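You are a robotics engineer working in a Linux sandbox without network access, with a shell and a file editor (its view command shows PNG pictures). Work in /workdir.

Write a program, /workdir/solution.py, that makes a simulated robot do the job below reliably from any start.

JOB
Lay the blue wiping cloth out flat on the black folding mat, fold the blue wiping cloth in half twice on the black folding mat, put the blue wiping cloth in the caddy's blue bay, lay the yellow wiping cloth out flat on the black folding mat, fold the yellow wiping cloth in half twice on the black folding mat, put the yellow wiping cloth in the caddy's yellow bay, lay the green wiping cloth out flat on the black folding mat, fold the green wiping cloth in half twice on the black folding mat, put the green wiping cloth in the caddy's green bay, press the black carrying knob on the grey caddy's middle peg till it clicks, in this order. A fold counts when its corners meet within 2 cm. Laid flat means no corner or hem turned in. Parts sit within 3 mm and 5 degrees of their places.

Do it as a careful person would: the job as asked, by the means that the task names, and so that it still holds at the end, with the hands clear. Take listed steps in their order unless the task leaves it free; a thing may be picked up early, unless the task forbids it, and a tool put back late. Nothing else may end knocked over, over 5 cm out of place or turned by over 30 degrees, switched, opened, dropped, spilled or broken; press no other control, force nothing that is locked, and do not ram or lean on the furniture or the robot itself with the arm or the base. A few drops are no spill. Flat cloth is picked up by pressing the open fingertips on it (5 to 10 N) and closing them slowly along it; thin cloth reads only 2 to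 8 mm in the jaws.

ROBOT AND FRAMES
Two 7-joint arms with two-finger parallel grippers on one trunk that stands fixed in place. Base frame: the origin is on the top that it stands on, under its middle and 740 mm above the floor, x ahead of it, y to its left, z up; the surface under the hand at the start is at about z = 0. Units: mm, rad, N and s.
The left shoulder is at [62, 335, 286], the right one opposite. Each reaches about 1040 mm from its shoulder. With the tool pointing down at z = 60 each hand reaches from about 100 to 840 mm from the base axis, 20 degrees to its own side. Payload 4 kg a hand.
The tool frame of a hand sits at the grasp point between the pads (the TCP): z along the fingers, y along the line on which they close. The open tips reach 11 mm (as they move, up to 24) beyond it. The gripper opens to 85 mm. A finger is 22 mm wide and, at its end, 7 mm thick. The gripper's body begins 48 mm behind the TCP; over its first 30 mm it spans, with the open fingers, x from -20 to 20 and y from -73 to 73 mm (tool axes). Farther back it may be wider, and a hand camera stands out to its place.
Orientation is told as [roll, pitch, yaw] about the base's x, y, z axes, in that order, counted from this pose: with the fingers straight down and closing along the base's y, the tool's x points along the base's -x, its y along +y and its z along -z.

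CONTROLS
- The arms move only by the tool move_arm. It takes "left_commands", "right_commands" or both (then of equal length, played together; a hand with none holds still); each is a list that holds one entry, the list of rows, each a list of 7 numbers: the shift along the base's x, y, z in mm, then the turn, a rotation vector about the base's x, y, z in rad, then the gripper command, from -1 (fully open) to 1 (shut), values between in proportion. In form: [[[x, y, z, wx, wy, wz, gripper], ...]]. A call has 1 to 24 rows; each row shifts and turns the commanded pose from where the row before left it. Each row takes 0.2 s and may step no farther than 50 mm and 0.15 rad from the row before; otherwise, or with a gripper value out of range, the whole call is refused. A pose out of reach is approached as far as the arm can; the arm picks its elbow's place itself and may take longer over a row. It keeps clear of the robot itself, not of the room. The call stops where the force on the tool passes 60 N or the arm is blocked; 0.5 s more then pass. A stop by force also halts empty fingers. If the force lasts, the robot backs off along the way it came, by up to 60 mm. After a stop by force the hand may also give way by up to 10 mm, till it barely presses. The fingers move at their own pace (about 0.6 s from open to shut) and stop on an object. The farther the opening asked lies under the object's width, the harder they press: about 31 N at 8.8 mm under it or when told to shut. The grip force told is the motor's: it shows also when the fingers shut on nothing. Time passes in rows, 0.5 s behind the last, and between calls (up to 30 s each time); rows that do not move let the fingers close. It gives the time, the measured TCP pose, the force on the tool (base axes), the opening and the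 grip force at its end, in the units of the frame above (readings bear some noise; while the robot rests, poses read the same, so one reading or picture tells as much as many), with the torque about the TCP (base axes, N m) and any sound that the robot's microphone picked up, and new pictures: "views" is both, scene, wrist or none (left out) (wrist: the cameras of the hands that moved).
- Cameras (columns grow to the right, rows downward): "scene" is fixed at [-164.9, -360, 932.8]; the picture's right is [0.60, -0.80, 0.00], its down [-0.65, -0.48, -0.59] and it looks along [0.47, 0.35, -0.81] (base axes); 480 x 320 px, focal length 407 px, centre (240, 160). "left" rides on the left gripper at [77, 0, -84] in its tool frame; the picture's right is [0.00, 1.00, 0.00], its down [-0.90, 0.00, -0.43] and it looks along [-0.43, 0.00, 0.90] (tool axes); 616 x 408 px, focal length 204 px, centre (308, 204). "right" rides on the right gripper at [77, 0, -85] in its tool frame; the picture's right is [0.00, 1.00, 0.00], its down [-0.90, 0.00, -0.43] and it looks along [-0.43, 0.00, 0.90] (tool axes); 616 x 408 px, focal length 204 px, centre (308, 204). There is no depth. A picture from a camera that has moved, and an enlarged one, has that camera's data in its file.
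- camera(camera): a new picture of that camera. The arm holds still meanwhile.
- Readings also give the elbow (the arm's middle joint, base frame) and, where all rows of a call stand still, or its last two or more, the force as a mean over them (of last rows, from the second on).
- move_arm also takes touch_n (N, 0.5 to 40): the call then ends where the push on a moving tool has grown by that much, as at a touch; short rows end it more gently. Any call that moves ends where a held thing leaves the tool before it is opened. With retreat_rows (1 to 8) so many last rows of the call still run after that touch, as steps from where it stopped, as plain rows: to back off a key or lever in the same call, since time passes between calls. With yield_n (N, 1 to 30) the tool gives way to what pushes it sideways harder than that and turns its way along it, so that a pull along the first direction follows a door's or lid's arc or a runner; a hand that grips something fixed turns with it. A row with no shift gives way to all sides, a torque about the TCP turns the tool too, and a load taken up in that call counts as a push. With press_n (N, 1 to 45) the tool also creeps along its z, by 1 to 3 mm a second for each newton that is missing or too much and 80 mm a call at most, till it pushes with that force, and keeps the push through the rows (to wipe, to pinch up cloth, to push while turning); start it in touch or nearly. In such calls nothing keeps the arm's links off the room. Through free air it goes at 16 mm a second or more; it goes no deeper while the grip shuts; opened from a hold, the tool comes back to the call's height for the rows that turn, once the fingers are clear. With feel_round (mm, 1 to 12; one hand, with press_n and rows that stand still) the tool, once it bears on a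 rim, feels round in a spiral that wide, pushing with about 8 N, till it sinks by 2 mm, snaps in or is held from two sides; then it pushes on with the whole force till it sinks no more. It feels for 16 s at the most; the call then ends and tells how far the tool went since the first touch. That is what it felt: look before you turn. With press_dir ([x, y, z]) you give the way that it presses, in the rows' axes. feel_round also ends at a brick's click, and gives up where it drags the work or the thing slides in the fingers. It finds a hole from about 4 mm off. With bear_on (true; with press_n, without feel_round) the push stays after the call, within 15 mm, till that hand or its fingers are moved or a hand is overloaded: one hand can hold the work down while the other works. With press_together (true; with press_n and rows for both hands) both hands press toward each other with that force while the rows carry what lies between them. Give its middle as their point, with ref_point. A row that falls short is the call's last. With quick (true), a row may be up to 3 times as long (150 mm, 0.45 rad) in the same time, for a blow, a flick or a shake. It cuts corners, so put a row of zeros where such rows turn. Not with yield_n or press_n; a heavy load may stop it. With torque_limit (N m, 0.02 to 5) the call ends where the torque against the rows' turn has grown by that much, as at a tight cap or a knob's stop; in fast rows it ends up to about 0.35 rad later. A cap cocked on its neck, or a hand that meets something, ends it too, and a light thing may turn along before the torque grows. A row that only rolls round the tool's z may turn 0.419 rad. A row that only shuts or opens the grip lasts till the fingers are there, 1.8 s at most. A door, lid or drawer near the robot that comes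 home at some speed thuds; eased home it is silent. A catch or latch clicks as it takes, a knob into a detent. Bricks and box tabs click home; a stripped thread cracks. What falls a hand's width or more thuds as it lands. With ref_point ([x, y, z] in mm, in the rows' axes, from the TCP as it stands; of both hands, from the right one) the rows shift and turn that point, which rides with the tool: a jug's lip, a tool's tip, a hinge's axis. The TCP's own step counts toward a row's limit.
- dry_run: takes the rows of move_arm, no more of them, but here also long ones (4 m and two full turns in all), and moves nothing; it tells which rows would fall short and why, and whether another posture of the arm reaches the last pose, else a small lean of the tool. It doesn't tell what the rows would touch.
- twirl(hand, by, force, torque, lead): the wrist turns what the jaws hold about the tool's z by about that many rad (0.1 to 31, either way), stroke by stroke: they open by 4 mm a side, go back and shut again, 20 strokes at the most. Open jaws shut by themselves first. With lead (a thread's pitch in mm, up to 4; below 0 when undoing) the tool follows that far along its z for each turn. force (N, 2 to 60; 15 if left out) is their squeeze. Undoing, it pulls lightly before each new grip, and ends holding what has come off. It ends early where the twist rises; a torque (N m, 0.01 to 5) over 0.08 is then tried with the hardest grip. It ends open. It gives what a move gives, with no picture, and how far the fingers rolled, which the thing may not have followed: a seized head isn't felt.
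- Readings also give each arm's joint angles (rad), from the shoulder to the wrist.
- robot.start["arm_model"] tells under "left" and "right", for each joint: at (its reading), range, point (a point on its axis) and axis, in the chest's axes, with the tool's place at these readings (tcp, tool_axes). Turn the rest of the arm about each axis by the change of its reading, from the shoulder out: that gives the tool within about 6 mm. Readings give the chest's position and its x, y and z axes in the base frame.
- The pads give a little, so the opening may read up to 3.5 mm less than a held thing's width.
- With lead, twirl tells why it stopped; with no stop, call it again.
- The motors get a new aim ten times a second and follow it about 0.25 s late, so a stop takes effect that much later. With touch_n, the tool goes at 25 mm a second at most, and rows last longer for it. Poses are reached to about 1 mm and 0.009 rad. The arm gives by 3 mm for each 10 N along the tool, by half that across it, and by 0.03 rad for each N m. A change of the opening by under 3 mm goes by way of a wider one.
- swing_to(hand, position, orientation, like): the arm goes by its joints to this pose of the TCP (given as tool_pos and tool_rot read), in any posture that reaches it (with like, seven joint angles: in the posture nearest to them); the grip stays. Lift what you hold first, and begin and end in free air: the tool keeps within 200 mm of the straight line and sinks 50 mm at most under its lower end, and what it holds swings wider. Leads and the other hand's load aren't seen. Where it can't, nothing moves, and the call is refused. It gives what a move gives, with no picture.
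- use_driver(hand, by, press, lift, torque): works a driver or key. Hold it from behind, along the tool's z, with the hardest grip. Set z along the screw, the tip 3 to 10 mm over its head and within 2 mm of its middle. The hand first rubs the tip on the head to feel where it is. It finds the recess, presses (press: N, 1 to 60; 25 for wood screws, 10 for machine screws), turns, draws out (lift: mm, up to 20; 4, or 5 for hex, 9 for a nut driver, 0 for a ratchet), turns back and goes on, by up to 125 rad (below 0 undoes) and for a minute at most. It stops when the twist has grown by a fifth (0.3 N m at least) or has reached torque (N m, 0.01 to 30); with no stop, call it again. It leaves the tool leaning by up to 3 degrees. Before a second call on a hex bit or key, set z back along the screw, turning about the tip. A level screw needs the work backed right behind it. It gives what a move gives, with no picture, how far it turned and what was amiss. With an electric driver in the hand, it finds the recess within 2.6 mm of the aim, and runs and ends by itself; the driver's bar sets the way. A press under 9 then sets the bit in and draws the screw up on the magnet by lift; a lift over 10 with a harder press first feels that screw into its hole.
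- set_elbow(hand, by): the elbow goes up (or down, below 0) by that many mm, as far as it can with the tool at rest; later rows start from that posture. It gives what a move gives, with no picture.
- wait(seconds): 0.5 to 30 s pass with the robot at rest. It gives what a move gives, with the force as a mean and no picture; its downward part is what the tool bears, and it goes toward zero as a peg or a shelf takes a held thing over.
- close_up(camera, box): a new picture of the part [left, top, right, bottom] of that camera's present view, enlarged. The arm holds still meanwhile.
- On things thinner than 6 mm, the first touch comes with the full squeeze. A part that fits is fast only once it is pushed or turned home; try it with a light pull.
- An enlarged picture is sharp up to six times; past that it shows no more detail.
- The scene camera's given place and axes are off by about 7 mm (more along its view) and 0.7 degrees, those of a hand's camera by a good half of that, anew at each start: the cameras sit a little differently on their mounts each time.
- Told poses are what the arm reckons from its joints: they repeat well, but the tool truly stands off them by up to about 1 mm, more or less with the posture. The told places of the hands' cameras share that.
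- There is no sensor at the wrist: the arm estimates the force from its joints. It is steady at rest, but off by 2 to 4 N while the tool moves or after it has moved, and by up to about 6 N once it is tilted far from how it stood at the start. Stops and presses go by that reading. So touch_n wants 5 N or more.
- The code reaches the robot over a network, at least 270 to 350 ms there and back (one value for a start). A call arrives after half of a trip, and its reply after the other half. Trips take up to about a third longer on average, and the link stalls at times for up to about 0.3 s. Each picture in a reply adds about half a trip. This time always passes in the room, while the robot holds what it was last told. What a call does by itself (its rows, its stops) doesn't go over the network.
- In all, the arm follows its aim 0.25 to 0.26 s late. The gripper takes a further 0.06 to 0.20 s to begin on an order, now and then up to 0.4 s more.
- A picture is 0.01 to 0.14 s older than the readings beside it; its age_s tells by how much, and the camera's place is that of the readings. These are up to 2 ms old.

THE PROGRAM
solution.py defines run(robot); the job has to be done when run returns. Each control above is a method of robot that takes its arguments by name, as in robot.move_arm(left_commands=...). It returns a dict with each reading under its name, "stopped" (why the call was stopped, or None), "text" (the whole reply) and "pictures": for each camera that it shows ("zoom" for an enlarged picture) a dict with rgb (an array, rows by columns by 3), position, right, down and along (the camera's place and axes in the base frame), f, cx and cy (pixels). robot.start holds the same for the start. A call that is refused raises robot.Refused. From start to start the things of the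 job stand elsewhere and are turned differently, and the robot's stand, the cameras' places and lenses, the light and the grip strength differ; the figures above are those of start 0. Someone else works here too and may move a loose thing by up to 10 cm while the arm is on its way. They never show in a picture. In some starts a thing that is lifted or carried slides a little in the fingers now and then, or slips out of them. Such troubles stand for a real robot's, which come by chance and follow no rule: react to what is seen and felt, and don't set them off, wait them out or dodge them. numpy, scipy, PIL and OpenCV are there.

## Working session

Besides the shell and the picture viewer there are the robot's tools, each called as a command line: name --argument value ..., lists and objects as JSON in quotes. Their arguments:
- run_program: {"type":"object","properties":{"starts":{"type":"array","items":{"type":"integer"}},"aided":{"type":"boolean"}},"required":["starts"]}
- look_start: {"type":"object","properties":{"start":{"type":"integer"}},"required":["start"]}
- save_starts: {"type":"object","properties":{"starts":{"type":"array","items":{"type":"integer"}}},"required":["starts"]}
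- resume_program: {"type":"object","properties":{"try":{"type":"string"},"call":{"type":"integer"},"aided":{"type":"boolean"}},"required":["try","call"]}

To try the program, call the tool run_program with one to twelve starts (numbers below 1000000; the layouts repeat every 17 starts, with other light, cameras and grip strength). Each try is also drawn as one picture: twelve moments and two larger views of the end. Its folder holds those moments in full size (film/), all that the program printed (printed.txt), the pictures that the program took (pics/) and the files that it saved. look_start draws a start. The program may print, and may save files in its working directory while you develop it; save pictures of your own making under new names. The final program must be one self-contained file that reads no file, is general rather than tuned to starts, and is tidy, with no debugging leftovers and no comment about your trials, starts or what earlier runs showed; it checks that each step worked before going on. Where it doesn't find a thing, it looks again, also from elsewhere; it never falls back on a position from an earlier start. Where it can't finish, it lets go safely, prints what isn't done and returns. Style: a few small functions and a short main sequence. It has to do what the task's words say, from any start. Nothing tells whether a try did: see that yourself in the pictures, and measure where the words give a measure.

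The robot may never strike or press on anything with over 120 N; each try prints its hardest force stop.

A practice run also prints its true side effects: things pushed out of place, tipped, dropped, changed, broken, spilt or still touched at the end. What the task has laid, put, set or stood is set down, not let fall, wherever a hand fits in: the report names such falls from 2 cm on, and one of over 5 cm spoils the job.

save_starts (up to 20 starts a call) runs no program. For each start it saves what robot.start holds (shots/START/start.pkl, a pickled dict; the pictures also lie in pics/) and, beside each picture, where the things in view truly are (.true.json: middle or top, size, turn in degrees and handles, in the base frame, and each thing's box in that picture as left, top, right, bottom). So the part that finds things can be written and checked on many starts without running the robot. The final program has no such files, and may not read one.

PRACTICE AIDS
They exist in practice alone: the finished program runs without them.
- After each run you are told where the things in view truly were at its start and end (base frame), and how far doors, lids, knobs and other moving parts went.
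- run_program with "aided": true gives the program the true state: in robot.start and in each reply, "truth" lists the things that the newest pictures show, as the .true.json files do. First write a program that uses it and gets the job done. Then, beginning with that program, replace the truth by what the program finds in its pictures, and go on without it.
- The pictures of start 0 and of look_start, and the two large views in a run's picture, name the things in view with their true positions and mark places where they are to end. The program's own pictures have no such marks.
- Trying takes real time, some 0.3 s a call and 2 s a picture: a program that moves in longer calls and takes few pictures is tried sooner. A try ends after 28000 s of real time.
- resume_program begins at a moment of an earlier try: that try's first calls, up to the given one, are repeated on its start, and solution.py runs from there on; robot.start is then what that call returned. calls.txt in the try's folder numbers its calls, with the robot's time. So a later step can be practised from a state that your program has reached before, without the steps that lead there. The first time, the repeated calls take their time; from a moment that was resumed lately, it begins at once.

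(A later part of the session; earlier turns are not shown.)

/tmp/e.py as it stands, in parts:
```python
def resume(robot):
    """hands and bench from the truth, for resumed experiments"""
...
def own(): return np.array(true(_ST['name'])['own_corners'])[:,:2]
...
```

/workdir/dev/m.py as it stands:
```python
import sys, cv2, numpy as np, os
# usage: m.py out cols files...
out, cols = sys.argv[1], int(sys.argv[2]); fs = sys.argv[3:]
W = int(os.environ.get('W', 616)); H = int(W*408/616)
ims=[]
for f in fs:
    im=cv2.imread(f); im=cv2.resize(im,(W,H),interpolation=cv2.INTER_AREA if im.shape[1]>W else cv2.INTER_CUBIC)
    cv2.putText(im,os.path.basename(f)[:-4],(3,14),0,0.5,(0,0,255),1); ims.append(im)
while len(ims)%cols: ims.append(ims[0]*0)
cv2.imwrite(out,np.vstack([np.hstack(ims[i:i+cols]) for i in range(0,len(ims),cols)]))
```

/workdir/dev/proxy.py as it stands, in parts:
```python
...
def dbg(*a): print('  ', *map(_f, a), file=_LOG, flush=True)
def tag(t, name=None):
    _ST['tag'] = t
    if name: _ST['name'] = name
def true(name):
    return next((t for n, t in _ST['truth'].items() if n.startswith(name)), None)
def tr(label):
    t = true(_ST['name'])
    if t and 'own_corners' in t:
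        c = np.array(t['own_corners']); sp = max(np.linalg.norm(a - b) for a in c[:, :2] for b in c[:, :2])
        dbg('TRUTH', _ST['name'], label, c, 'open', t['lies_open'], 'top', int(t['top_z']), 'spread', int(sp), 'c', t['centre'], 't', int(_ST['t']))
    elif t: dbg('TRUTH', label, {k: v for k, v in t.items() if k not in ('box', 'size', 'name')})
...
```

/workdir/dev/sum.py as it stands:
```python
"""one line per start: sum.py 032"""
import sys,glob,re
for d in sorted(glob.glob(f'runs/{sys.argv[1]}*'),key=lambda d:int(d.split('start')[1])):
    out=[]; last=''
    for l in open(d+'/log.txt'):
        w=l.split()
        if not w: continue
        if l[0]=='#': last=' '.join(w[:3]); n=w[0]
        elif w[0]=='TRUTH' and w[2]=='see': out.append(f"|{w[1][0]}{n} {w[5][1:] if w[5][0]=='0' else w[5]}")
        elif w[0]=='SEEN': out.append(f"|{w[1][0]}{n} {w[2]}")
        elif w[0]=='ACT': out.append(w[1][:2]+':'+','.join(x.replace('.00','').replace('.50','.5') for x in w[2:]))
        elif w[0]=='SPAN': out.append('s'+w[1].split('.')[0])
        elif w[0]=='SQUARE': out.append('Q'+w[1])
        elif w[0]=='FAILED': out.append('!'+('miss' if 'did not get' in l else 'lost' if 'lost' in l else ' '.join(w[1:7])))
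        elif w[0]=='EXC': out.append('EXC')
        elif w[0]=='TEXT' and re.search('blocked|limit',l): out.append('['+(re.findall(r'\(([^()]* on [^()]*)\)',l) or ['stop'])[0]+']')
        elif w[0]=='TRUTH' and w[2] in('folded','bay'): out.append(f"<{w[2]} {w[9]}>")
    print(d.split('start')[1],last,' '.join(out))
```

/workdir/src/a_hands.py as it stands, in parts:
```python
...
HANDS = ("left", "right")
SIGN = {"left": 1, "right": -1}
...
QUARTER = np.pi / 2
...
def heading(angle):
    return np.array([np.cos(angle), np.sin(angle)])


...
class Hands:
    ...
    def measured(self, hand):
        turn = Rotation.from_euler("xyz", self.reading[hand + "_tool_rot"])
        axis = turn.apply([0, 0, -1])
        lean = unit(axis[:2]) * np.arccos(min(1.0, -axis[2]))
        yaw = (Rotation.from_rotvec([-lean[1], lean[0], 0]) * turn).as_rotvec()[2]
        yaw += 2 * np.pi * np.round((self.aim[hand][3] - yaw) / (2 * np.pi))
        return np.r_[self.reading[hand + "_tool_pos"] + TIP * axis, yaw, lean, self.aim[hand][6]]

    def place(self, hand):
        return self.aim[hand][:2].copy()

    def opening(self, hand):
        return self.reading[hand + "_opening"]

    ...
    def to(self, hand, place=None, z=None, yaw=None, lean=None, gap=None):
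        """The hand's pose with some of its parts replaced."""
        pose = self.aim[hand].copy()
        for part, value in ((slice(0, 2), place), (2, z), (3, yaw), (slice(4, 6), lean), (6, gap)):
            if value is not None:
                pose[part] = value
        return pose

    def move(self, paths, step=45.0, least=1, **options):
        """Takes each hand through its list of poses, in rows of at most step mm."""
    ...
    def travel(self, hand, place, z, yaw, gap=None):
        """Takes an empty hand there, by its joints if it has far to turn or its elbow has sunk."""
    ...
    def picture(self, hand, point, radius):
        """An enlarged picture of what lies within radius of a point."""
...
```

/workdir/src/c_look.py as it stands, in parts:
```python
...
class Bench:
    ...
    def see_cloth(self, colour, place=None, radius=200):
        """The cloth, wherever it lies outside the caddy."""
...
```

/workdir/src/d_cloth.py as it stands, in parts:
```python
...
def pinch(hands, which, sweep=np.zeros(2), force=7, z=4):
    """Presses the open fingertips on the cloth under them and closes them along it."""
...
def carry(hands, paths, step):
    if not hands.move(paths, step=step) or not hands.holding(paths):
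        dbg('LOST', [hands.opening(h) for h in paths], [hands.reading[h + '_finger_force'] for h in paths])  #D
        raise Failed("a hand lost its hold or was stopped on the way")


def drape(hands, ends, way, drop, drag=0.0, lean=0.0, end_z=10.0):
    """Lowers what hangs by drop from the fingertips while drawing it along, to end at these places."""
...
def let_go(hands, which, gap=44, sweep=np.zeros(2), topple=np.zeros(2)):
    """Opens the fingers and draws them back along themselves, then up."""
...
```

```bash
cd /workdir; cat src/b_see.py; cat dev/proxy.py dev/vars.py dev/res.py dev/x.sh dev/show.sh dev/build.sh
```

```text
# ---------------------------------------------------------------- seeing

class Plan:
    """A picture redrawn on a level plane, one pixel to the millimetre."""

    def __init__(self, picture, centre, half=260, z=4.0):
        self.picture, self.origin = picture, centre - half
        x, y = np.meshgrid(*(start + np.arange(2 * half) for start in self.origin))
        self.points = np.dstack([x, y])
        rays = np.dstack([x, y, np.full_like(x, z)]) - picture["position"]
        slopes = rays @ np.c_[picture["right"], picture["down"]] / np.maximum(rays @ picture["along"], 1)[..., None]
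        pixels = (picture["f"] * slopes + (picture["cx"] - 0.5, picture["cy"] - 0.5)).astype(np.float32)
        above_fingers = slopes[..., 1] < 0.16
        self.seen = ((pixels >= 0) & (pixels <= picture["rgb"].shape[1::-1])).all(2) & above_fingers
        rgb = cv2.remap(np.float32(picture["rgb"]), pixels, None, cv2.INTER_LINEAR, borderMode=cv2.BORDER_REPLICATE)
        rgb = cv2.GaussianBlur(rgb, (0, 0), 0.6)
        greys = rgb[self.seen & (np.ptp(rgb, axis=2) < 0.3 * rgb.max(2))]
        cast = np.median(greys / greys.mean(1, keepdims=True), axis=0) if len(greys) else 1.0
        self.rgb = np.float32(rgb / cast)
        self.hue, self.saturation, self.value = cv2.split(cv2.cvtColor(self.rgb, cv2.COLOR_RGB2HSV))

    def coloured(self, colour):
        low, high = HUES[colour]
        vivid = (self.saturation > 0.28) & (self.saturation * self.value > 14)
        return self.seen & vivid & (self.hue > low) & (self.hue < high)

    def outlines(self, mask, least):
        """The outlines of the patches of at least that area, largest first, anticlockwise in 1 mm steps."""
        mask = cv2.morphologyEx(np.uint8(mask), cv2.MORPH_CLOSE, np.ones((3, 3), np.uint8))
        mask = cv2.morphologyEx(mask, cv2.MORPH_OPEN, np.ones((3, 3), np.uint8))
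        found = cv2.findContours(mask, cv2.RETR_EXTERNAL, cv2.CHAIN_APPROX_NONE)[0]
        rings = []
        for contour in sorted(found, key=cv2.contourArea, reverse=True):
            if cv2.contourArea(contour) > least:
                ring = gaussian_filter1d(contour[::-1, 0] + self.origin, 1.0, axis=0, mode="wrap")
                along = np.cumsum(length(ring - np.roll(ring, 1, 0)))
                rings.append(np.column_stack([np.interp(np.arange(along[-1]), along, part, period=along[-1])
                                              for part in ring.T]))
        return rings


class Box:
    """The smallest rectangle round some points; its first axis is the one nearest to x."""

    def __init__(self, points):
        angle = np.radians((cv2.minAreaRect(np.float32(points))[2] + 45) % 90 - 45)
        self.angle, self.axes = angle, np.array([heading(angle), across(heading(angle))])
        local = points @ self.axes.T
        self.centre, self.size = (local.min(0) + local.max(0)) / 2 @ self.axes, np.ptp(local, axis=0)
        self.filled = area(points) / self.size.prod()

    def holds(self, points, margin=0.0):
        return (abs((points - self.centre) @ self.axes.T) < self.size / 2 + margin).all(-1)


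def area(ring):
    return cv2.contourArea(np.float32(ring))


def find_mat(picture, centre):
    plan = Plan(picture, centre, z=2)
    dark = plan.seen & (plan.value < 0.55 * np.percentile(plan.value[plan.seen], 75)) & (plan.saturation < 0.3)
    dark = cv2.morphologyEx(np.uint8(dark), cv2.MORPH_OPEN, np.ones((9, 9), np.uint8))
    for ring in plan.outlines(dark, 25000):
        box = Box(cv2.convexHull(np.float32(ring))[:, 0])
        if SIDE + 20 < box.size.min() and box.size.max() < 420 and box.filled > 0.9:
            return box
    return None


def find_label(plan, colour):
    """The coloured square on the floor of a bay."""
    for ring in plan.outlines(plan.coloured(colour), 5000):
        box = Box(cv2.convexHull(np.float32(ring))[:, 0])
        if 100 < box.size.min() and box.size.max() < 125 and box.filled > 0.9:
            return box
    return None


def find_disc(plan, radius, darker, allowed):
    """The middle of the best round edge; of a dark thing, only the side away from the camera shows."""
    light = cv2.GaussianBlur(np.log(plan.rgb.mean(2) + 10), (0, 0), 0.7)
    slope = np.dstack(np.gradient(light if darker else -light)[::-1])
    away = plan.points - plan.picture["position"][:2]
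    total, count = 0.0, 0.0
    for way in map(heading, np.linspace(0, 2 * np.pi, 24, endpoint=False)):
        edge = (slope @ way) ** 3 / (length(slope) ** 3 + 0.012 ** 3) * plan.seen
        shows = (away @ way > -0.4 * length(away)) | (not darker)
        total += shows * cv2.warpAffine(edge, np.c_[np.eye(2), -radius * way], edge.shape)
        count += shows
    score = cv2.GaussianBlur(total / count, (0, 0), 0.8) * allowed
    dbg('disc', score.max())  #D
    if score.max() < 0.4:
        return None
    best = plan.points[np.unravel_index(score.argmax(), score.shape)]
    near = length(plan.points - best) < 3
    return np.average(plan.points[near], axis=0, weights=np.maximum(score[near], 0) ** 4)


def find_knob(picture, centre, half):
    plan = Plan(picture, centre, half, z=51)
    small, large = (cv2.getStructuringElement(cv2.MORPH_ELLIPSE, (size, size)) for size in (23, 71))
    value = cv2.GaussianBlur(plan.value, (0, 0), 1.5)
    spot = cv2.morphologyEx(value, cv2.MORPH_CLOSE, large) / (cv2.dilate(value, small) + 1) * plan.seen
    spot *= cv2.blur(plan.saturation, (15, 15)) < 0.35
    dbg('spot', spot.max())  #D
    return find_disc(plan, 17.7, True, spot > max(1.2, spot.max() ** 0.6))


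def find_peg(picture, centre, half):
    return find_disc(Plan(picture, centre, half, z=WALL), 11.6, False, True)


def fit_line(points):
    middle = points.mean(0)
    way = np.linalg.svd(points - middle, full_matrices=False)[2][0]
    way *= np.sign(way @ (points[-1] - points[0]))
    return middle, way, abs(cross(points - middle, way)).max()


class Corner:
    """A bend in a cloth's outline, and how much it looks like one of the cloth's own corners."""

    def __init__(self, ring, index, turns, creases):
        (p, u, bent_p), (q, v, bent_q) = (fit_line(ring.take(index + side * np.arange(3, 21), 0, mode="wrap"))
                                          for side in (1, -1))
        meeting = p + u * cross(q - p, v) / max(cross(u, v), 0.1)
        blunt = length(ring - meeting).min()
        self.index, self.point, self.inward = index, meeting if blunt < 4 else ring[index], unit(u + v)
        self.angle = np.degrees(np.arccos(np.clip(u @ v, -1, 1)))
        runs = [9 + np.argmax(np.r_[abs(turns.take(index + side * np.arange(9, 240), mode="wrap")) > 0.42, True])
                for side in (1, -1)]
        rough = np.percentile(np.r_[creases[length(creases[:, :2] - ring[index]) < 42, 2], 1.0], 95)
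        self.sharp = 68 < self.angle < 112 and blunt < 4
        doubt = (min(abs(self.angle - 87) / 14, 2.0 if self.angle < 87 else 5.0) + max(blunt - 2, 0) / 3
                 + max(bent_p, bent_q) + 8 * rough + 40 / (min(runs) + 20))
        self.trust = 1 / (1 + np.exp(doubt - 3))
        self.feat = [self.angle, blunt, max(bent_p, bent_q), rough, min(runs), max(runs)]  #D


class Cloth:
    """A cloth as seen from above."""

    def __init__(self, plan, ring):
        self.ring, self.box, self.spread = ring, Box(ring), area(ring) / SIDE ** 2
        mask = cv2.fillPoly(np.zeros(plan.seen.shape, np.uint8), [np.int32(np.round(ring - plan.origin))], 1)
        self.centre = plan.points[mask > 0].mean(0)
        self.whole = plan.seen[cv2.dilate(mask, np.ones((5, 5))) > 0].all()
        weight, inner = np.float32(cv2.erode(mask, np.ones((3, 3)))), cv2.erode(mask, np.ones((7, 7))) > 0
        fine, coarse = (cv2.GaussianBlur(np.log(plan.rgb + 15) * weight[..., None], (0, 0), blur)[inner]
                        / cv2.GaussianBlur(weight, (0, 0), blur)[inner][:, None] for blur in (1.2, 4))
        self.creases = np.c_[plan.points[inner], abs(fine - coarse).max(1)]
        before, after = ring - np.roll(ring, 8, 0), np.roll(ring, -8, 0) - ring
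        turns = np.arctan2(cross(before, after), (before * after).sum(1))
        self.corners = [Corner(ring, i, turns, self.creases) for i in np.flatnonzero(turns > 0.5)
                        if turns[i] >= turns.take(range(i - 9, i + 10), mode="wrap").max()]

    def square(self):
        """The four corners, anticlockwise, if the cloth lies nearly open."""
        if self.spread < 0.72 or len(self.corners) < 4:
            return None
        best = max(itertools.combinations(self.corners, 4), key=lambda four: area([one.point for one in four]))
        points = np.array([corner.point for corner in best])
        sides = length(points - np.roll(points, 1, 0))
        return best if 180 < sides.min() and sides.max() < 256 and area(points) > 0.85 * area(self.ring) else None

    def grip(self, index):
        """Where to pinch the edge at this point of the outline, and which way the edge runs there."""
        middle, way, _ = fit_line(self.ring.take(range(index - 11, index + 12), 0, mode="wrap"))
        return middle + 18 * across(way), way


# ---- dev logging
import pickle as _pk, time as _tm, re as _re, traceback as _tb
_LOG = open('log.txt', 'w'); _REC = []; _ST = dict(n=0, tag='', name='blue', truth={}, t=0)
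def _f(v):
    if isinstance(v, (np.ndarray, list, tuple)) and len(v) and not isinstance(v[0], (str, dict)):
        try: return str(np.round(np.asarray(v, float), 2 if np.abs(v).max() < 8 else 0).tolist()).replace('.0,', ',').replace('.0]', ']').replace(' ', '')
        except Exception: return str(v)
    return f'{v:.2f}' if isinstance(v, (float, np.floating)) else str(v)
def dbg(*a): print('  ', *map(_f, a), file=_LOG, flush=True)
def tag(t, name=None):
    _ST['tag'] = t
    if name: _ST['name'] = name
def true(name):
    return next((t for n, t in _ST['truth'].items() if n.startswith(name)), None)
def tr(label):
    t = true(_ST['name'])
    if t and 'own_corners' in t:
        c = np.array(t['own_corners']); sp = max(np.linalg.norm(a - b) for a in c[:, :2] for b in c[:, :2])
        dbg('TRUTH', _ST['name'], label, c, 'open', t['lies_open'], 'top', int(t['top_z']), 'spread', int(sp), 'c', t['centre'], 't', int(_ST['t']))
    elif t: dbg('TRUTH', label, {k: v for k, v in t.items() if k not in ('box', 'size', 'name')})
class _Proxy:
    def __init__(s, robot):
        s.r = robot; s.start = robot.start; s.Refused = robot.Refused; s.t0 = _tm.time()
        _ST['truth'].update({t['name']: t for t in robot.start.get('truth') or []})
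    def __getattr__(s, name):
        def call(**kw):
            _ST['n'] += 1; n = _ST['n']
            try: r = getattr(s.r, name)(**kw)
            except s.r.Refused as e:
                print(f'#{n} {name} REFUSED', str(e)[:300], file=_LOG, flush=True); raise
            _ST['truth'].update({t['name']: t for t in r.get('truth') or []}); _ST['t'] = r.get('t', _ST['t'])
            r2 = dict(r); r2['pictures'] = {}
            for c, pic in (r.get('pictures') or {}).items():
                cv2.imwrite(f"c{n:03d}_{_ST['tag']}.jpg", pic['rgb'][:, :, ::-1], [1, 95]); r2['pictures'][c] = {k: v for k, v in pic.items() if k != 'rgb'}
            _REC.append((n, _ST['tag'], r2))
            hs = [h for h in ('left', 'right') if h + '_commands' in kw or kw.get('hand') == h]
            line = f"#{n} [{_tm.time() - s.t0:.0f}] t={_ST['t']} {name[:5]} {_ST['tag']} " + ' '.join(
                f"{h[0]}={_f(r[h + '_tool_pos'])} y{r[h + '_tool_rot'][2]:.1f} F{_f([int(x) for x in r[h + '_contact_force']])} o={r[h + '_opening']}/{r[h + '_finger_force']} e{_f(r[h + '_elbow'][:2])}" for h in hs)
            print(line, file=_LOG)
            for l in r['text'].split('\n'):
                if l.strip() and not _re.match(r'(left|right)_|t:|chest|taken|.*joints allow|.*has an f|stops so far|hardest press|.*changed by as much', l): print('   TEXT', l[:260], file=_LOG)
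            _LOG.flush()
            return r
        return call
_run = run
def run(robot):
    global _RNG
    _RNG = np.random.default_rng(int(abs(sum(robot.start['left_tool_pos']) * 10 + sum(robot.start['right_tool_pos']) * 1000)))
    try: _run(_Proxy(robot))
    except TimeoutError: pass
    except Exception:
        dbg('EXC', _tb.format_exc()); print(_tb.format_exc()[-400:])
    finally: _pk.dump(_REC, open('log.pkl', 'wb'))

V = dict(colours=['blue', 'yellow', 'green'], rounds=20, tries=6, tmax=800)
def _pick(*a): return a[_RNG.integers(len(a))]
def _spread():
    t = true(_ST['name'])
    if not t: return 0
    c = np.array(t['own_corners'])[:, :2]; return length(c[:, None] - c).max()
def vary_lay():
    if _ST['t'] > V['tmax']: raise TimeoutError
    V['tip'] = _pick(18, 28); V['endz'], V['sweep'] = _pick((5, 0), (5, -12), (16, 0), (6, 18))
def vary_fold():
    V['two'] = _pick(0, 1); V['gap2'] = _pick(60, 84); V['force2'] = _pick(12, 25); V['off2'] = _pick(0, -15)
    V['bite'] = _pick(28, 46); V['force3'] = _pick(7, 14); V['off3'] = _pick(0, -15); V['drag3'] = _pick(8, 45)

def resume(robot):
    """hands and bench from the truth, for resumed experiments"""
    g=Hands(robot)
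    for h in HANDS:
        r=g.reading; g.aim[h][3]=bearing(g.place(h)-SHOULDER[h][:2])+SIGN[h]*(np.pi-r[h+'_joint angles'][6]); g.aim[h][6]=0 if r[h+'_finger_force']>3 else r[h+'_opening']; g.aim[h]=g.measured(h)
    robot.camera(camera='scene')
    b=Bench.__new__(Bench); b.hands=g; m=np.array(true('black fold')['top'][:2])
    b.mat=Box(m+np.array([[166,150],[-166,150],[-166,-150],[166,-150.]])); b.work=m+np.clip([360,-85]-m,-12,[25,10]); b.caddy=np.array([m[0],248.])
    b.bays=dict(blue=np.array([-82.5,-82.5]),yellow=np.array([-82.5,82.5]),green=np.array([82.5,-82.5]))
    for h,e in V.get('cal',{}).items(): g.camera_error[h]=np.array(e,float)
    vary_lay(); vary_fold()
    return g,b
def closeup(g,p,t,h='right',rad=50):
    g.travel(h,np.array(p[:2],float)+heading(g.aim[h][3])*25,75,g.aim[h][3],85); tag(t); g.picture(h,np.r_[p[:2],5],rad); tag('')
def own(): return np.array(true(_ST['name'])['own_corners'])[:,:2]
#!/bin/bash
cd /workdir; cat dev/res.py dev/$1.py > /tmp/e.py; dev/build.sh /tmp/e.py
#!/bin/bash
# newest run: grep of log + montage of tagged pictures
cd /workdir; date; D=$(ls -d runs/* | tail -1); echo $D; grep -E "${1:-TRUTH|FAIL|EXC|Error|leant|blocked|reach|REFUS}" $D/log.txt | cut -c1-${CW:-170}; W=${W:-460} python3 dev/m.py v/a.png ${COLS:-4} $(ls $D/c*.jpg | grep -v '_.jpg')
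#!/bin/bash
cd /workdir; cat src/[a-z]_*.py dev/vars.py $1 dev/proxy.py > solution.py; python3 -m py_compile solution.py && date
```

```bash
cd /workdir; ls runs/034_start7 | head -80; grep -h -A12 'ACT fold2 K' runs/034_start7/log.txt | head -60
```

```text
c004_mat.jpg
c006_mat.jpg
c008_mat.jpg
c010_mat.jpg
c012_mat.jpg
c015_caddy.jpg
c018_caddy.jpg
c021_caddy.jpg
c023_caddy.jpg
c025_blue_see.jpg
c040_blue_see.jpg
c053_blue_see.jpg
c064_blue_see.jpg
c078_blue_fold.jpg
c088_blue_fold.jpg
c090_blue_see.jpg
c104_blue_see.jpg
c117_blue_see.jpg
c130_blue_see.jpg
c140_blue_see.jpg
c149_blue_see.jpg
c158_blue_see.jpg
c171_blue_see.jpg
c181_blue_see.jpg
c190_blue_see.jpg
c203_blue_see.jpg
c213_blue_see.jpg
c222_blue_see.jpg
c235_blue_see.jpg
c245_blue_see.jpg
c254_blue_see.jpg
c267_blue_see.jpg
c277_blue_see.jpg
c286_blue_see.jpg
c300_blue_fold.jpg
c310_blue_fold.jpg
c312_blue_see.jpg
calls.txt
film
film.png
log.pkl
log.txt
pics
printed.txt
solution.py
   ACT fold2 K 0
#79 [298] t=230.5 swing  r=[259,-89,174] y-1.6 F[-1,-1,0] o=43.5/0.1 e[148,-293]
#80 [299] t=231.6 move_  r=[260,-89,114] y-1.6 F[0,0,0] o=43.5/0.0 e[194,-261]
#81 [301] t=233.3 move_  r=[258,-89,28] y-1.6 F[0,-1,0] o=43.5/0.1 e[241,-183]
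#82 [310] t=236.5 move_  r=[260,-88,28] y-1.6 F[0,-1,6] o=2.9/16.9 e[240,-182]
   PINCHED [2.9] [17]
#83 [323] t=240.1 move_  r=[270,-85,266] y-1.6 F[0,0,-1] o=2.9/16.2 e[105,-320]
   TRUTH blue up2 [[251,-70,18],[249,-90,30],[251,-137,230],[227,-123,212]] open 0.10 top 272 spread 67 c [266,-62,152] t 240
#84 [338] t=244.4 move_  r=[440,-86,115] y-1.6 F[0,-1,-1] o=2.9/16.6 e[287,-264]
   TRUTH blue mid2 [[279,-76,3],[294,-93,3],[419,-136,81],[398,-124,62]] open 0.32 top 121 spread 152 c [394,-61,34] t 244
#85 [352] t=248.1 move_  r=[335,-85,34] y-1.6 F[0,0,1] o=2.9/15.9 e[280,-214]
   TRUTH blue down2 [[279,-76,3],[293,-93,3],[316,-141,3],[349,-135,4]] open 0.29 top 41 spread 91 c [357,-60,10] t 248
#86 [359] t=250.8 move_  r=[320,-86,135] y-1.6 F[-1,0,-2] o=40.0/0.1 e[211,-271]
--
   ACT fold2 K 0
#301 [1119] t=784.4 swing  r=[258,-88,174] y-1.6 F[1,0,0] o=44.0/0.1 e[148,-293]
#302 [1120] t=785.5 move_  r=[258,-88,114] y-1.6 F[0,-2,0] o=44.0/0.1 e[192,-259]
#303 [1122] t=787.2 move_  r=[257,-88,28] y-1.6 F[0,0,0] o=44.0/0.1 e[241,-183]
#304 [1135] t=790.3 move_  r=[260,-87,28] y-1.6 F[2,-2,8] o=7.7/4.0 e[237,-180]
   PINCHED [7.7] [4]
#305 [1151] t=794.0 move_  r=[268,-88,265] y-1.6 F[0,-2,0] o=4.0/24.7 e[104,-321]
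   TRUTH blue up2 [[244,-132,237],[261,-143,23],[265,-159,30],[247,-130,241]] open 0.07 top 257 spread 34 c [270,-91,144] t 794
#306 [1169] t=798.2 move_  r=[441,-85,116] y-1.6 F[0,0,0] o=4.0/25.0 e[290,-265]
   TRUTH blue mid2 [[417,-128,87],[282,-123,12],[306,-153,10],[420,-127,91]] open 0.33 top 107 spread 138 c [394,-86,33] t 798
#307 [1182] t=801.9 move_  r=[336,-86,34] y-1.6 F[0,-1,0] o=4.0/24.8 e[280,-214]
   TRUTH blue down2 [[314,-133,7],[282,-124,11],[305,-153,7],[317,-128,9]] open 0.28 top 33 spread 37 c [358,-86,11] t 801
#308 [1189] t=804.6 move_  r=[320,-87,134] y-1.6 F[1,0,0] o=40.0/0.1 e[209,-270]
```

```bash
cd /workdir; python3 dev/sum.py 034 | cut -c1-400; ls runs/034_start*/c*fold.jpg | wc -l; W=330 python3 dev/m.py v/a.png 6 $(ls runs/034_start*/c*fold.jpg | head -30)
```

```text
0 #298 [1505] t=813.6 |b#25 .40 li:5,0 s264 |b#41 .33 dr:5,-12 |b#51 .25 li:16,0 s161 |b#65 .38 li:5,-12 s181 |b#78 .46 li:5,-12 s149 |b#91 .43 dr:5,-12 |b#101 .26 dr:6,18 |b#110 .32 li:5,0 s159 |b#124 .56 li:16,0 s181 |b#138 .88 Q2 sm:18 |b#148 .87 Q3 sm:18 |b#157 .94 Q3 li:5,0 s196 |b#171 .90 Q2 sm:28 |b#181 .43 dr:5,0 |b#191 .22 dr:5,-12 |b#201 .38 li:6,18 s159 |b#216 .74 li:5,-12 s194 |b#229 .
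1 #304 [1556] t=821.2 |b#25 .39 li:5,0 s203 |b#39 .81 li:6,18 s198 |b#52 .90 Q2 sm:28 |b#62 .90 Q4 sm:28 |b#71 .94 Q4 sm:18 |b#80 .99 Q4 <folded 248> fo:K,-15 <folded 111> !the fold of the blue cloth |b#106 .31 dr:5,0 |b#115 .24 dr:16,0 |b#125 .22 dr:16,0 |b#134 .24 dr:16,0 |b#143 .25 dr:5,0 |b#155 .34 dr:5,-12 |b#165 .33 li:5,-12 s239 |b#178 .44 li:5,-12 s156 |b#192 .40 li:6,18 s172 |b#205 .42 li
2 #290 [1274] t=800.1 |b#25 .44 li:6,18 s203 |b#40 .55 li:5,0 s184 |b#53 .59 li:5,-12 s177 |b#66 .64 li:5,-12 s200 |b#79 .65 li:6,18 s170 |b#92 .62 li:6,18 s178 |b#105 .54 li:5,0 s210 |b#117 .66 li:5,-12 s177 |b#131 .91 Q2 sm:18 |b#141 .86 Q3 sm:18 |b#150 .93 Q3 li:5,-12 s206 |b#164 .89 Q3 sm:18 |b#174 .85 Q3 sm:28 |b#183 .92 Q2 li:5,0 s171 |b#198 .91 Q2 sm:18 |b#209 .84 Q2 sm:18 |b#218 .92 Q3 li:
3 #336 [1181] t=803.3 |b#25 .41 li:5,0 s264 |b#41 .38 li:6,18 s155 |b#54 .82 Q4 sm:18 |b#64 .88 Q4 sm:28 |b#73 .90 Q4 sm:28 |b#82 .96 Q4 sm:28 |b#91 .94 Q4 li:16,0 s200 |b#104 .94 Q3 sm:28 |b#114 .94 Q4 sm:28 |b#123 .92 Q4 sm:28 |b#132 .95 Q3 li:6,18 s203 |b#145 .92 Q2 sm:18 |b#155 .91 Q3 sm:18 |b#164 .90 Q4 sm:28 |b#173 .91 Q4 sm:18 |b#182 .97 Q3 li:5,-12 s199 |b#195 .86 Q4 sm:18 |b#205 .93 Q3 sm
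4 #316 [1358] t=830.9 |b#25 .40 li:5,-12 !lost |b#38 .45 li:5,-12 s136 |b#51 .62 li:16,0 s209 |b#65 .96 Q3 sm:28 |b#75 1.00 Q4 <folded 245> fo:K,0 <folded 29> !truly uneven |b#101 .28 dr:6,18 !lost |b#109 .29 dr:6,18 |b#119 .20 dr:5,0 |b#128 .30 li:16,0 s218 |b#142 .38 li:6,18 !lost |b#154 .40 li:5,-12 !lost |b#166 .39 li:5,0 s193 |b#180 .40 li:6,18 s177 |b#193 .50 li:16,0 s201 |b#207 .58 li:6,18 
6 #326 [1405] t=844.0 |b#25 .32 li:5,-12 s227 |b#40 .71 li:16,0 s190 |b#53 .86 Q4 sm:18 |b#63 .99 Q4 sm:28 |b#72 .97 Q4 <folded 255> fo:K,-15 <folded 44> !the fold of the blue cloth |b#98 .29 dr:5,0 |b#107 .45 li:5,-12 s234 |b#123 .44 li:5,-12 s188 |b#136 .45 li:5,0 s190 |b#150 .67 li:5,0 s192 |b#164 .87 Q4 sm:18 |b#174 .95 Q4 sm:28 |b#183 .93 Q4 sm:28 |b#192 .92 Q4 sm:18 |b#201 .89 Q4 li:5,0 s193
7 #312 [1194] t=807.9 |b#25 .41 li:5,-12 s214 |b#40 .71 li:16,0 s173 |b#53 .95 Q4 sm:18 |b#64 1.00 Q4 <folded 248> fo:K,0 <folded 95> !the fold of the blue cloth |b#90 .29 li:16,0 s229 |b#104 .30 li:16,0 s186 |b#117 .43 li:16,0 s197 |b#130 .94 Q3 sm:28 |b#140 .92 Q3 sm:28 |b#149 .96 Q4 sm:28 |b#158 .96 Q3 li:6,18 s204 |b#171 .91 Q2 sm:18 |b#181 .91 Q3 sm:18 |b#190 .97 Q3 li:5,0 s201 |b#203 .95 Q3 
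12 #294 [1520] t=806.3 |b#25 .41 li:16,0 !lost |b#36 .45 li:6,18 s264 !lost |b#53 .33 li:5,0 s264 |b#68 .34 li:5,0 s203 |b#82 .25 dr:16,0 |b#92 .20 dr:6,18 |b#101 .23 dr:6,18 |b#110 .35 li:16,0 s160 |b#124 .68 li:16,0 s191 |b#136 .85 Q2 sm:18 |b#146 .84 li:16,0 s154 |b#161 .86 Q1 li:6,18 s177 |b#175 .87 Q2 sm:28 |b#185 .87 Q4 sm:28 |b#194 .95 Q4 <folded 245> fo:M,60,12,-15 <folded 161> !the fold o
13 #296 [1390] t=812.1 |b#25 .33 dr:16,0 |b#34 .37 li:16,0 s203 |b#48 .47 li:6,18 s188 |b#62 .87 Q3 sm:18 |b#72 .97 Q4 <folded 244> fo:M,84,12,-15 <folded 44> !truly uneven |b#98 .25 dr:16,0 |b#107 .24 dr:6,18 |b#117 .41 li:16,0 s149 |b#131 .51 li:16,0 s227 |b#145 .57 li:5,-12 s163 |b#159 .50 li:5,0 s148 |b#172 .87 Q2 sm:18 |b#183 .86 Q4 sm:28 |b#192 .91 Q3 li:5,-12 s198 |b#205 .93 Q3 sm:18 |b#215
14 #321 [1296] t=818.6 |b#25 .40 li:16,0 s194 |b#40 .76 Q4 sm:28 |b#51 .96 Q4 <folded 251> fo:K,0 <folded 135> !the fold of the blue cloth |b#77 .30 dr:6,18 |b#87 .23 dr:6,18 |b#96 .29 li:16,0 s154 |b#109 .32 dr:16,0 |b#119 .46 li:16,0 s145 |b#133 .61 li:16,0 s180 |b#146 .83 Q4 sm:18 |b#156 .90 Q3 sm:28 |b#165 .94 Q3 li:6,18 s201 |b#178 .92 Q4 sm:28 |b#188 .89 Q3 sm:28 |b#197 .93 Q3 li:5,-12 !miss
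15 #300 [1284] t=809.8 |b#25 .34 li:16,0 s257 |b#42 .51 li:5,0 s188 |b#55 .87 Q3 sm:28 |b#65 1.00 Q4 <folded 245> fo:M,84,25,-15 !lost |b#87 .41 li:5,0 s198 |b#100 .49 li:6,18 s194 |b#113 .41 li:6,18 s190 |b#125 .42 li:16,0 s162 |b#138 .46 li:6,18 s207 |b#151 .83 Q4 sm:18 |b#162 .92 Q4 sm:18 |b#171 .91 Q4 sm:18 |b#180 .92 Q4 sm:28 |b#189 .92 Q4 li:16,0 s200 |b#202 .93 Q2 sm:18 |b#212 .94 Q3 sm:18 
16 #317 [1117] t=812.4 |b#25 .43 li:16,0 s215 |b#40 .72 li:5,-12 s168 |b#53 .80 li:5,0 s194 |b#67 .95 Q3 sm:18 |b#77 .89 Q2 sm:18 |b#86 .94 Q2 li:16,0 s197 |b#101 .93 Q3 sm:28 |b#111 .90 Q3 sm:18 |b#120 .97 Q3 li:16,0 s205 |b#133 .95 li:5,-12 !miss |b#142 .93 Q3 sm:18 |b#152 .90 Q3 sm:28 |b#161 .96 Q3 li:6,18 s207 |b#174 .93 Q2 sm:28 |b#184 .89 Q3 sm:18 |b#193 .98 li:5,-12 s206 |b#206 .94 li:16,0 
25
```

View /workdir/v/a.png

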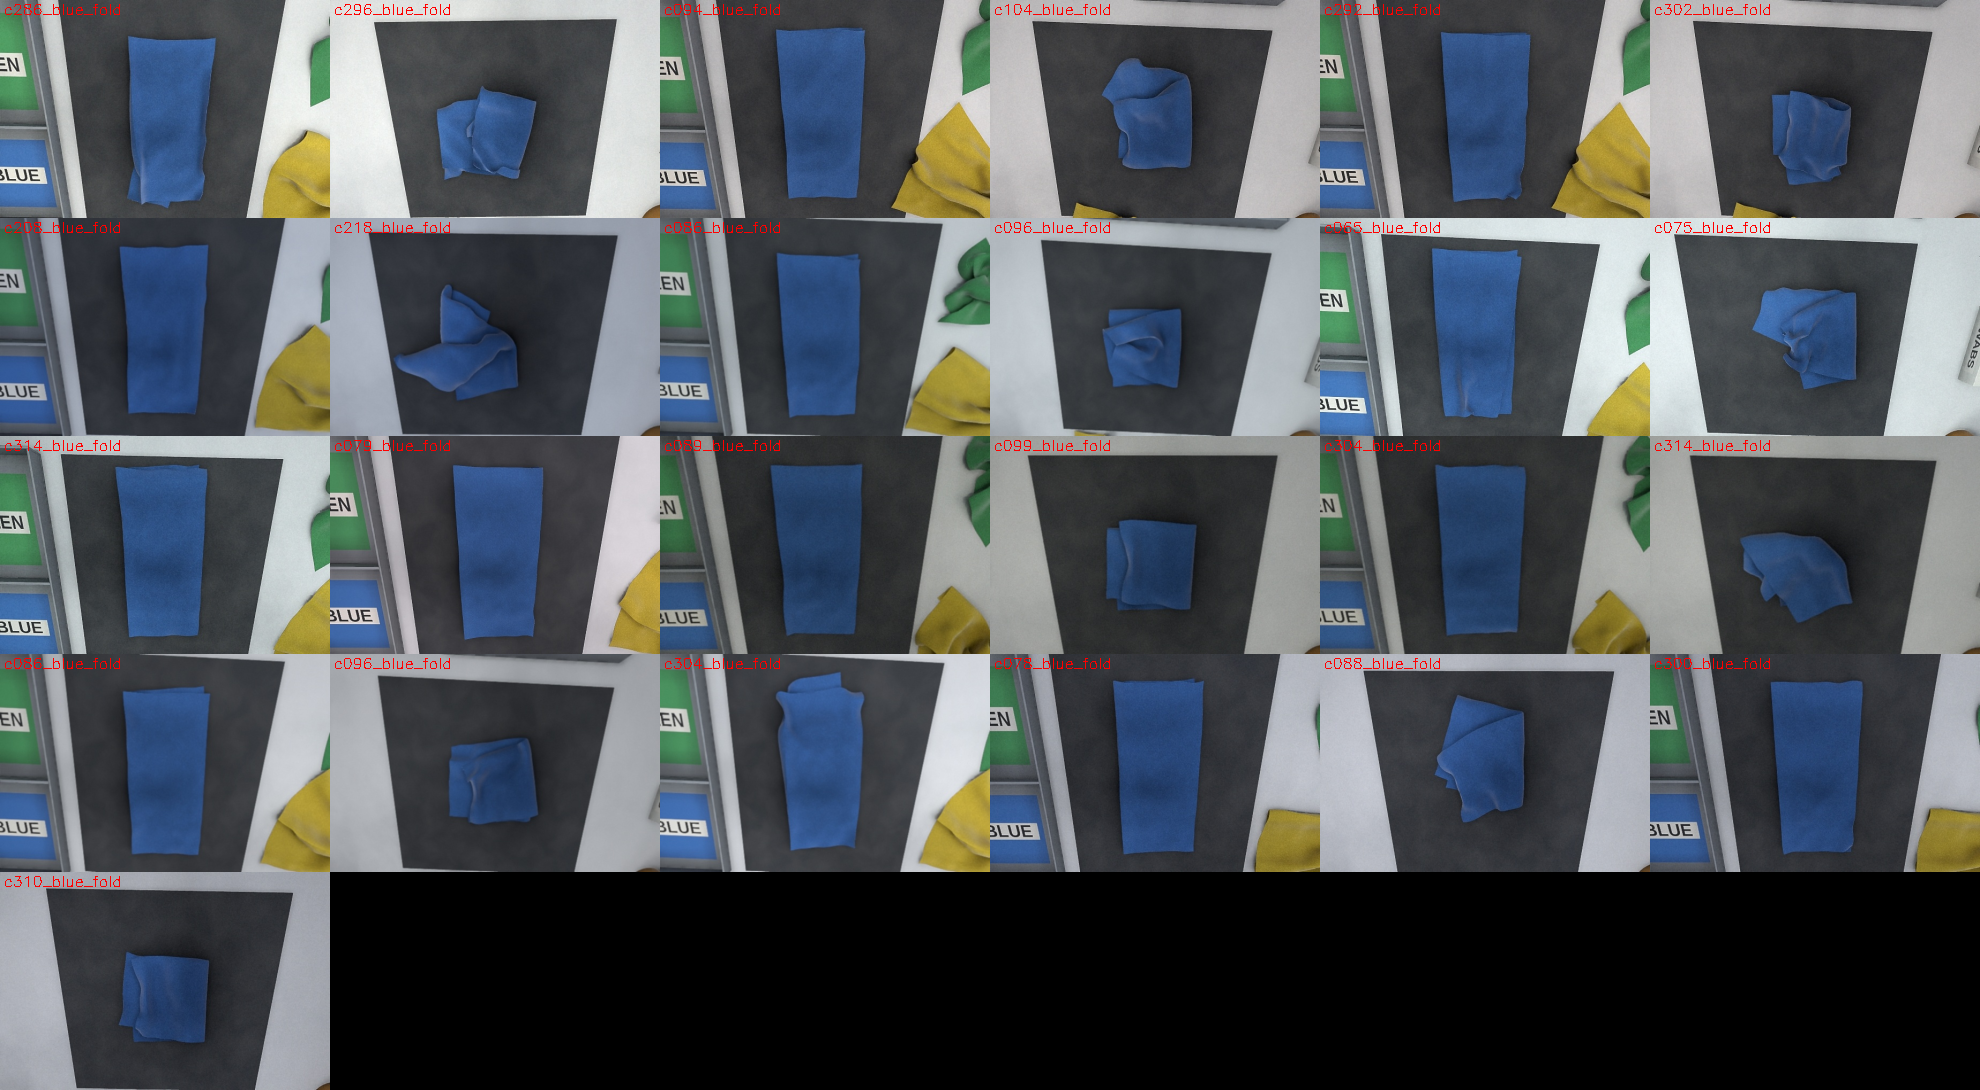

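```bash
cd /workdir
cat > dev/e35.py <<'E'
def close(g, which, force, per, sweep=np.zeros(2), gap=0):
    g0=g.aim[which[0]][6]; rows=round(abs(g0-gap)/per)
    parts=np.clip(np.arange(-1,rows+4)/rows,0,1)
    g.move({h:[g.to(h,g.place(h)+p*sweep+r%2*1.5*heading(g.aim[h][3]),gap=g0+p*(gap-g0)) for r,p in enumerate(parts)] for h in which},press_n=force)
def run(robot):
    g,b=resume(robot); c=own(); dbg('C0',c)
    h='right'
    for gap,f,per in ((44,7,7),(44,7,3.2),(44,3,7),(44,11,7),(44,7,22),(64,7,7),(84,7,7),(84,4,4.5)):
        c=own(); p=np.array([c[:,0].mean(),c[:,1].mean()+18])
        g.travel(h,p,40,-QUARTER,gap)
        g.move({h:[g.to(h,z=4 if gap<70 else -2)]},step=15)
        close(g,[h],f,per); d=own()-c
        dbg('RES',gap,f,per,'dx',d[:,0],'dy',d[:,1],'o',g.opening(h),g.reading[h+'_finger_force'],'top',true('blue')['top_z'])
        close(g,[h],5,9,gap=85)
        g.move({h:[g.to(h,z=40)]}); d=own()-c
        dbg('RES   back',d[:,0],d[:,1],'top',true('blue')['top_z'])
    tag('end'); b.see_cloth('blue',radius=160)
E
dev/x.sh e35
```

```text
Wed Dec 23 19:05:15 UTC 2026
```

resume_program --try "034_start7" --call 78 --aided true

```text
start 7: the program ran to its end; ended at 327 s after 44 calls; force stops 0; side effects: none; picture: runs/035_start7/film.png
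truly, at the start (base frame, mm): blue wiping cloth middle [342.0, -68.0, 16.0], its own corners [[394.0, 14.0, 3.0], [400.0, -107.0, 4.0], [337.0, -195.0, 3.0], [310.0, -10.0, 3.0]], 41% lying open; black folding mat top [360.0, -95.0, 2.0], turned -90.0 degrees; caddy's blue bay top [278.0, 166.0, 4.0], turned -90.0 degrees; yellow wiping cloth middle [242.0, -366.0, 15.0], its own corners [[189.0, -378.0, 14.0], [237.0, -451.0, 1.0], [284.0, -270.0, 1.0], [160.0, -277.0, 1.0]], 39% lying open; caddy's yellow bay top [278.0, 331.0, 4.0], turned -90.0 degrees; green wiping cloth middle [507.0, -389.0, 16.0], its own corners [[386.0, -335.0, 3.0], [544.0, -330.0, 1.0], [587.0, -367.0, 1.0], [547.0, -503.0, 7.0]], 39% lying open; caddy's green bay top [443.0, 166.0, 4.0], turned -90.0 degrees; black carrying knob middle [475.0, 313.0, 29.0], turned -21.0 degrees; glove box middle [670.0, 140.0, 30.0], turned -93.0 degrees; swab box middle [670.0, -70.0, 23.0], turned -91.0 degrees; grey caddy middle [360.0, 248.0, 27.0], turned -90.0 degrees; hand paste tin middle [670.0, -260.0, 30.0], turned -90.0 degrees
truly, at the end (base frame, mm): blue wiping cloth middle [390.0, -114.0, 8.0], its own corners [[484.0, -163.0, 3.0], [464.0, -171.0, 4.0], [320.0, -199.0, 3.0], [335.0, -201.0, 5.0]], 42% lying open; black folding mat top [360.0, -95.0, 2.0], turned -90.0 degrees; caddy's blue bay top [278.0, 166.0, 4.0], turned -90.0 degrees; yellow wiping cloth middle [242.0, -366.0, 15.0], its own corners [[189.0, -378.0, 14.0], [237.0, -451.0, 1.0], [284.0, -270.0, 1.0], [160.0, -277.0, 1.0]], 39% lying open; caddy's yellow bay top [278.0, 331.0, 4.0], turned -90.0 degrees; green wiping cloth middle [507.0, -389.0, 16.0], its own corners [[386.0, -335.0, 3.0], [544.0, -330.0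, 1.0], [587.0, -367.0, 1.0], [547.0, -503.0, 7.0]], 39% lying open; caddy's green bay top [443.0, 166.0, 4.0], turned -90.0 degrees; black carrying knob middle [475.0, 313.0, 29.0], turned -21.0 degrees; grey caddy middle [360.0, 248.0, 27.0], turned -90.0 degrees; glove box middle [670.0, 140.0, 30.0], turned -93.0 degrees; swab box middle [670.0, -70.0, 23.0], turned -91.0 degrees
```

```bash
cd /workdir; dev/show.sh 'RES|C0|EXC|Error'
```

```text
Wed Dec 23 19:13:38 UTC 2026
runs/035_start7
   C0 [[489,-136],[486,-147],[241,-151],[242,-148]]
   RES 44 7 7 dx [-20,-26,25,21] dy [-20,-19,-17,-15] o 2.90 15.80 top 25.00
   RES   back [1,-3,6,5] [-4,-4,-5,-6] top 18.00
   RES 44 7 3.20 dx [-15,-18,23,24] dy [-13,-12,-16,-16] o 1.90 11.00 top 23.00
   RES   back [4,4,0,6] [3,2,-4,-8] top 18.00
   RES 44 3 7 dx [-13,-19,22,22] dy [-12,-13,-13,-12] o 1.90 17.50 top 22.00
   RES   back [5,2,6,6] [3,1,-5,-5] top 19.00
   RES 44 11 7 dx [-13,-16,23,25] dy [-11,-10,-13,-12] o 1.90 24.40 top 20.00
   RES   back [4,1,33,35] [-4,-7,-16,-15] top 19.00
   RES 44 7 22 dx [-15,-22,22,23] dy [-9,-8,-9,-8] o 10.90 24.80 top 28.00
   RES   back [2,4,2,3] [3,1,-4,-3] top 19.00
   RES 64 7 7 dx [-24,-31,42,44] dy [-20,-15,-17,-11] o 2.90 15.80 top 30.00
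   RES   back [0,-2,16,19] [-2,-1,-10,-9] top 24.00
   RES 84 7 7 dx [-36,-53,53,48] dy [-22,3,-14,-8] o 4.00 7.70 top 36.00
   RES   back [-12,-12,13,14] [-11,-3,-8,-6] top 28.00
   RES 84 4 4.50 dx [-16,-38,47,42] dy [-17,-15,4,4] o 4.50 5.20 top 38.00
   RES   back [-9,-16,3,5] [-15,-13,4,-1] top 28.00
```

View /workdir/v/a.png

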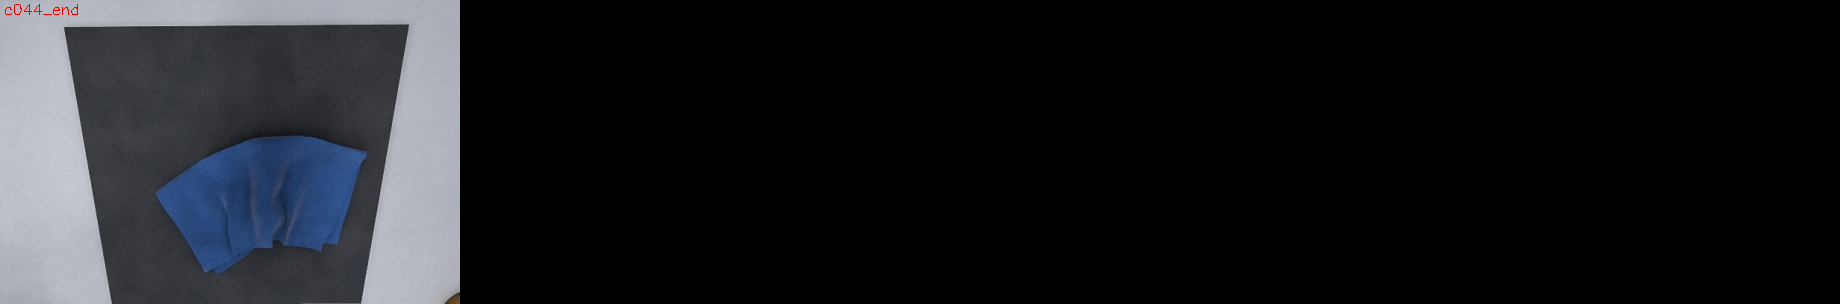

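```bash
cd /workdir; sed -n 1,22p runs/035_start7/log.txt | cut -c1-150
```

```text
#1 [1] t=0 camer  
   C0 [[489,-136],[486,-147],[241,-151],[242,-148]]
#2 [4] t=231.9 swing  r=[364,-127,174] y-1.6 F[0,0,-1] o=43.5/0.0 e[186,-289]
#3 [5] t=233.2 move_  r=[364,-128,64] y-1.6 F[-1,-1,0] o=43.5/0.0 e[261,-246]
#4 [6] t=234.7 move_  r=[365,-127,28] y-1.6 F[0,0,0] o=43.5/0.1 e[285,-225]
#5 [13] t=237.7 move_  r=[366,-127,28] y-1.6 F[0,0,6] o=2.9/15.8 e[286,-226]
   RES 44 7 7 dx [-20,-26,25,21] dy [-20,-19,-17,-15] o 2.90 15.80 top 25.00
#6 [20] t=241.4 move_  r=[364,-130,20] y-1.6 F[-1,0,0] o=85.1/0.0 e[291,-222]
#7 [22] t=242.5 move_  r=[364,-129,64] y-1.6 F[0,0,-2] o=85.1/0.0 e[260,-247]
   RES   back [1,-3,6,5] [-4,-4,-5,-6] top 18.00
#8 [23] t=244.1 move_  r=[367,-133,63] y-1.6 F[-1,0,0] o=44.5/0.1 e[264,-252]
#9 [24] t=245.6 move_  r=[366,-132,28] y-1.6 F[0,0,-2] o=44.5/0.2 e[287,-230]
#10 [35] t=250.3 move_  r=[368,-133,28] y-1.6 F[0,-1,5] o=1.9/11.0 e[287,-230]
   RES 44 7 3.20 dx [-15,-18,23,24] dy [-13,-12,-16,-16] o 1.90 11.00 top 23.00
#11 [44] t=254.1 move_  r=[368,-134,15] y-1.6 F[-2,1,3] o=85.6/0.5 e[296,-223]
#12 [47] t=255.4 move_  r=[367,-134,62] y-1.6 F[-1,0,0] o=85.1/0.1 e[265,-253]
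   RES   back [4,4,0,6] [3,2,-4,-8] top 18.00
#13 [48] t=257.0 move_  r=[371,-134,64] y-1.6 F[-1,0,0] o=44.0/0.1 e[265,-251]
#14 [49] t=258.5 move_  r=[370,-135,27] y-1.6 F[0,-1,0] o=44.0/0.0 e[292,-235]
#15 [55] t=261.5 move_  r=[370,-134,28] y-1.6 F[-2,-1,3] o=1.9/17.5 e[289,-232]
   RES 44 3 7 dx [-13,-19,22,22] dy [-12,-13,-13,-12] o 1.90 17.50 top 22.00
#16 [64] t=265.2 move_  r=[370,-135,14] y-1.6 F[0,0,6] o=85.6/0.7 e[299,-226]
```

```bash
cd /workdir; grep -B3 'RES 84 7\|RES 64' runs/035_start7/log.txt | cut -c1-150
cat > dev/e36.py <<'E'
def snap(g,t,which=HANDS,rad=45):
    for h in which:
        tag(t+h[0]); g.picture(h,g.measured(h)[:3]-[0,0,5],rad); tag('')
def run(robot):
    g,b=resume(robot); c=own(); dbg('C0',c)
    cx=c[:,0].mean(); y0=c[:,1].mean(); y1=2*true('blue')['centre'][1]-c[:,1].min(); dbg('RES',cx,y0,y1)
    spots={'left':(np.array([cx,y1-13]),-QUARTER),'right':(np.array([cx,y0+13]),QUARTER)}
    for h in HANDS: g.travel(h,spots[h][0]+SIGN[h]*130*Y,150,spots[h][1],44)
    g.move({h:[g.to(h,spots[h][0],60,lean=-SIGN[h]*0.13*Y)] for h in HANDS})
    pinch(g,HANDS); tr('pinched'); snap(g,'p')
    carry(g,{h:[g.to(h,z=126)] for h in HANDS},15); tr('up'); snap(g,'u',rad=70)
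    drape(g,{h:g.place(h)+45*X for h in HANDS},X,102,10); tr('down'); snap(g,'d',rad=70)
    let_go(g,HANDS); tr('free')
    g.move({h:[g.to(h,g.place(h)+SIGN[h]*100*Y,150,lean=0)] for h in HANDS})
    tag('end'); b.see_cloth('blue',radius=130)
E
dev/x.sh e36
```

```text
#28 [117] t=289.6 move_  r=[396,-147,64] y-1.6 F[0,0,-1] o=64.0/0.0 e[280,-267]
#29 [119] t=291.1 move_  r=[396,-146,27] y-1.6 F[0,0,0] o=64.0/0.0 e[305,-250]
#30 [130] t=294.8 move_  r=[396,-147,28] y-1.6 F[-1,-1,5] o=2.9/15.8 e[302,-252]
   RES 64 7 7 dx [-24,-31,42,44] dy [-20,-15,-17,-11] o 2.90 15.80 top 30.00
--
#33 [142] t=300.6 move_  r=[404,-152,64] y-1.6 F[0,0,-2] o=85.1/0.1 e[286,-275]
#34 [144] t=302.1 move_  r=[405,-152,22] y-1.6 F[-1,-1,0] o=85.1/0.0 e[313,-256]
#35 [155] t=306.5 move_  r=[405,-152,28] y-1.6 F[0,-2,6] o=4.0/7.7 e[308,-258]
   RES 84 7 7 dx [-36,-53,53,48] dy [-22,3,-14,-8] o 4.00 7.70 top 36.00
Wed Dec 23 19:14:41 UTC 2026
```

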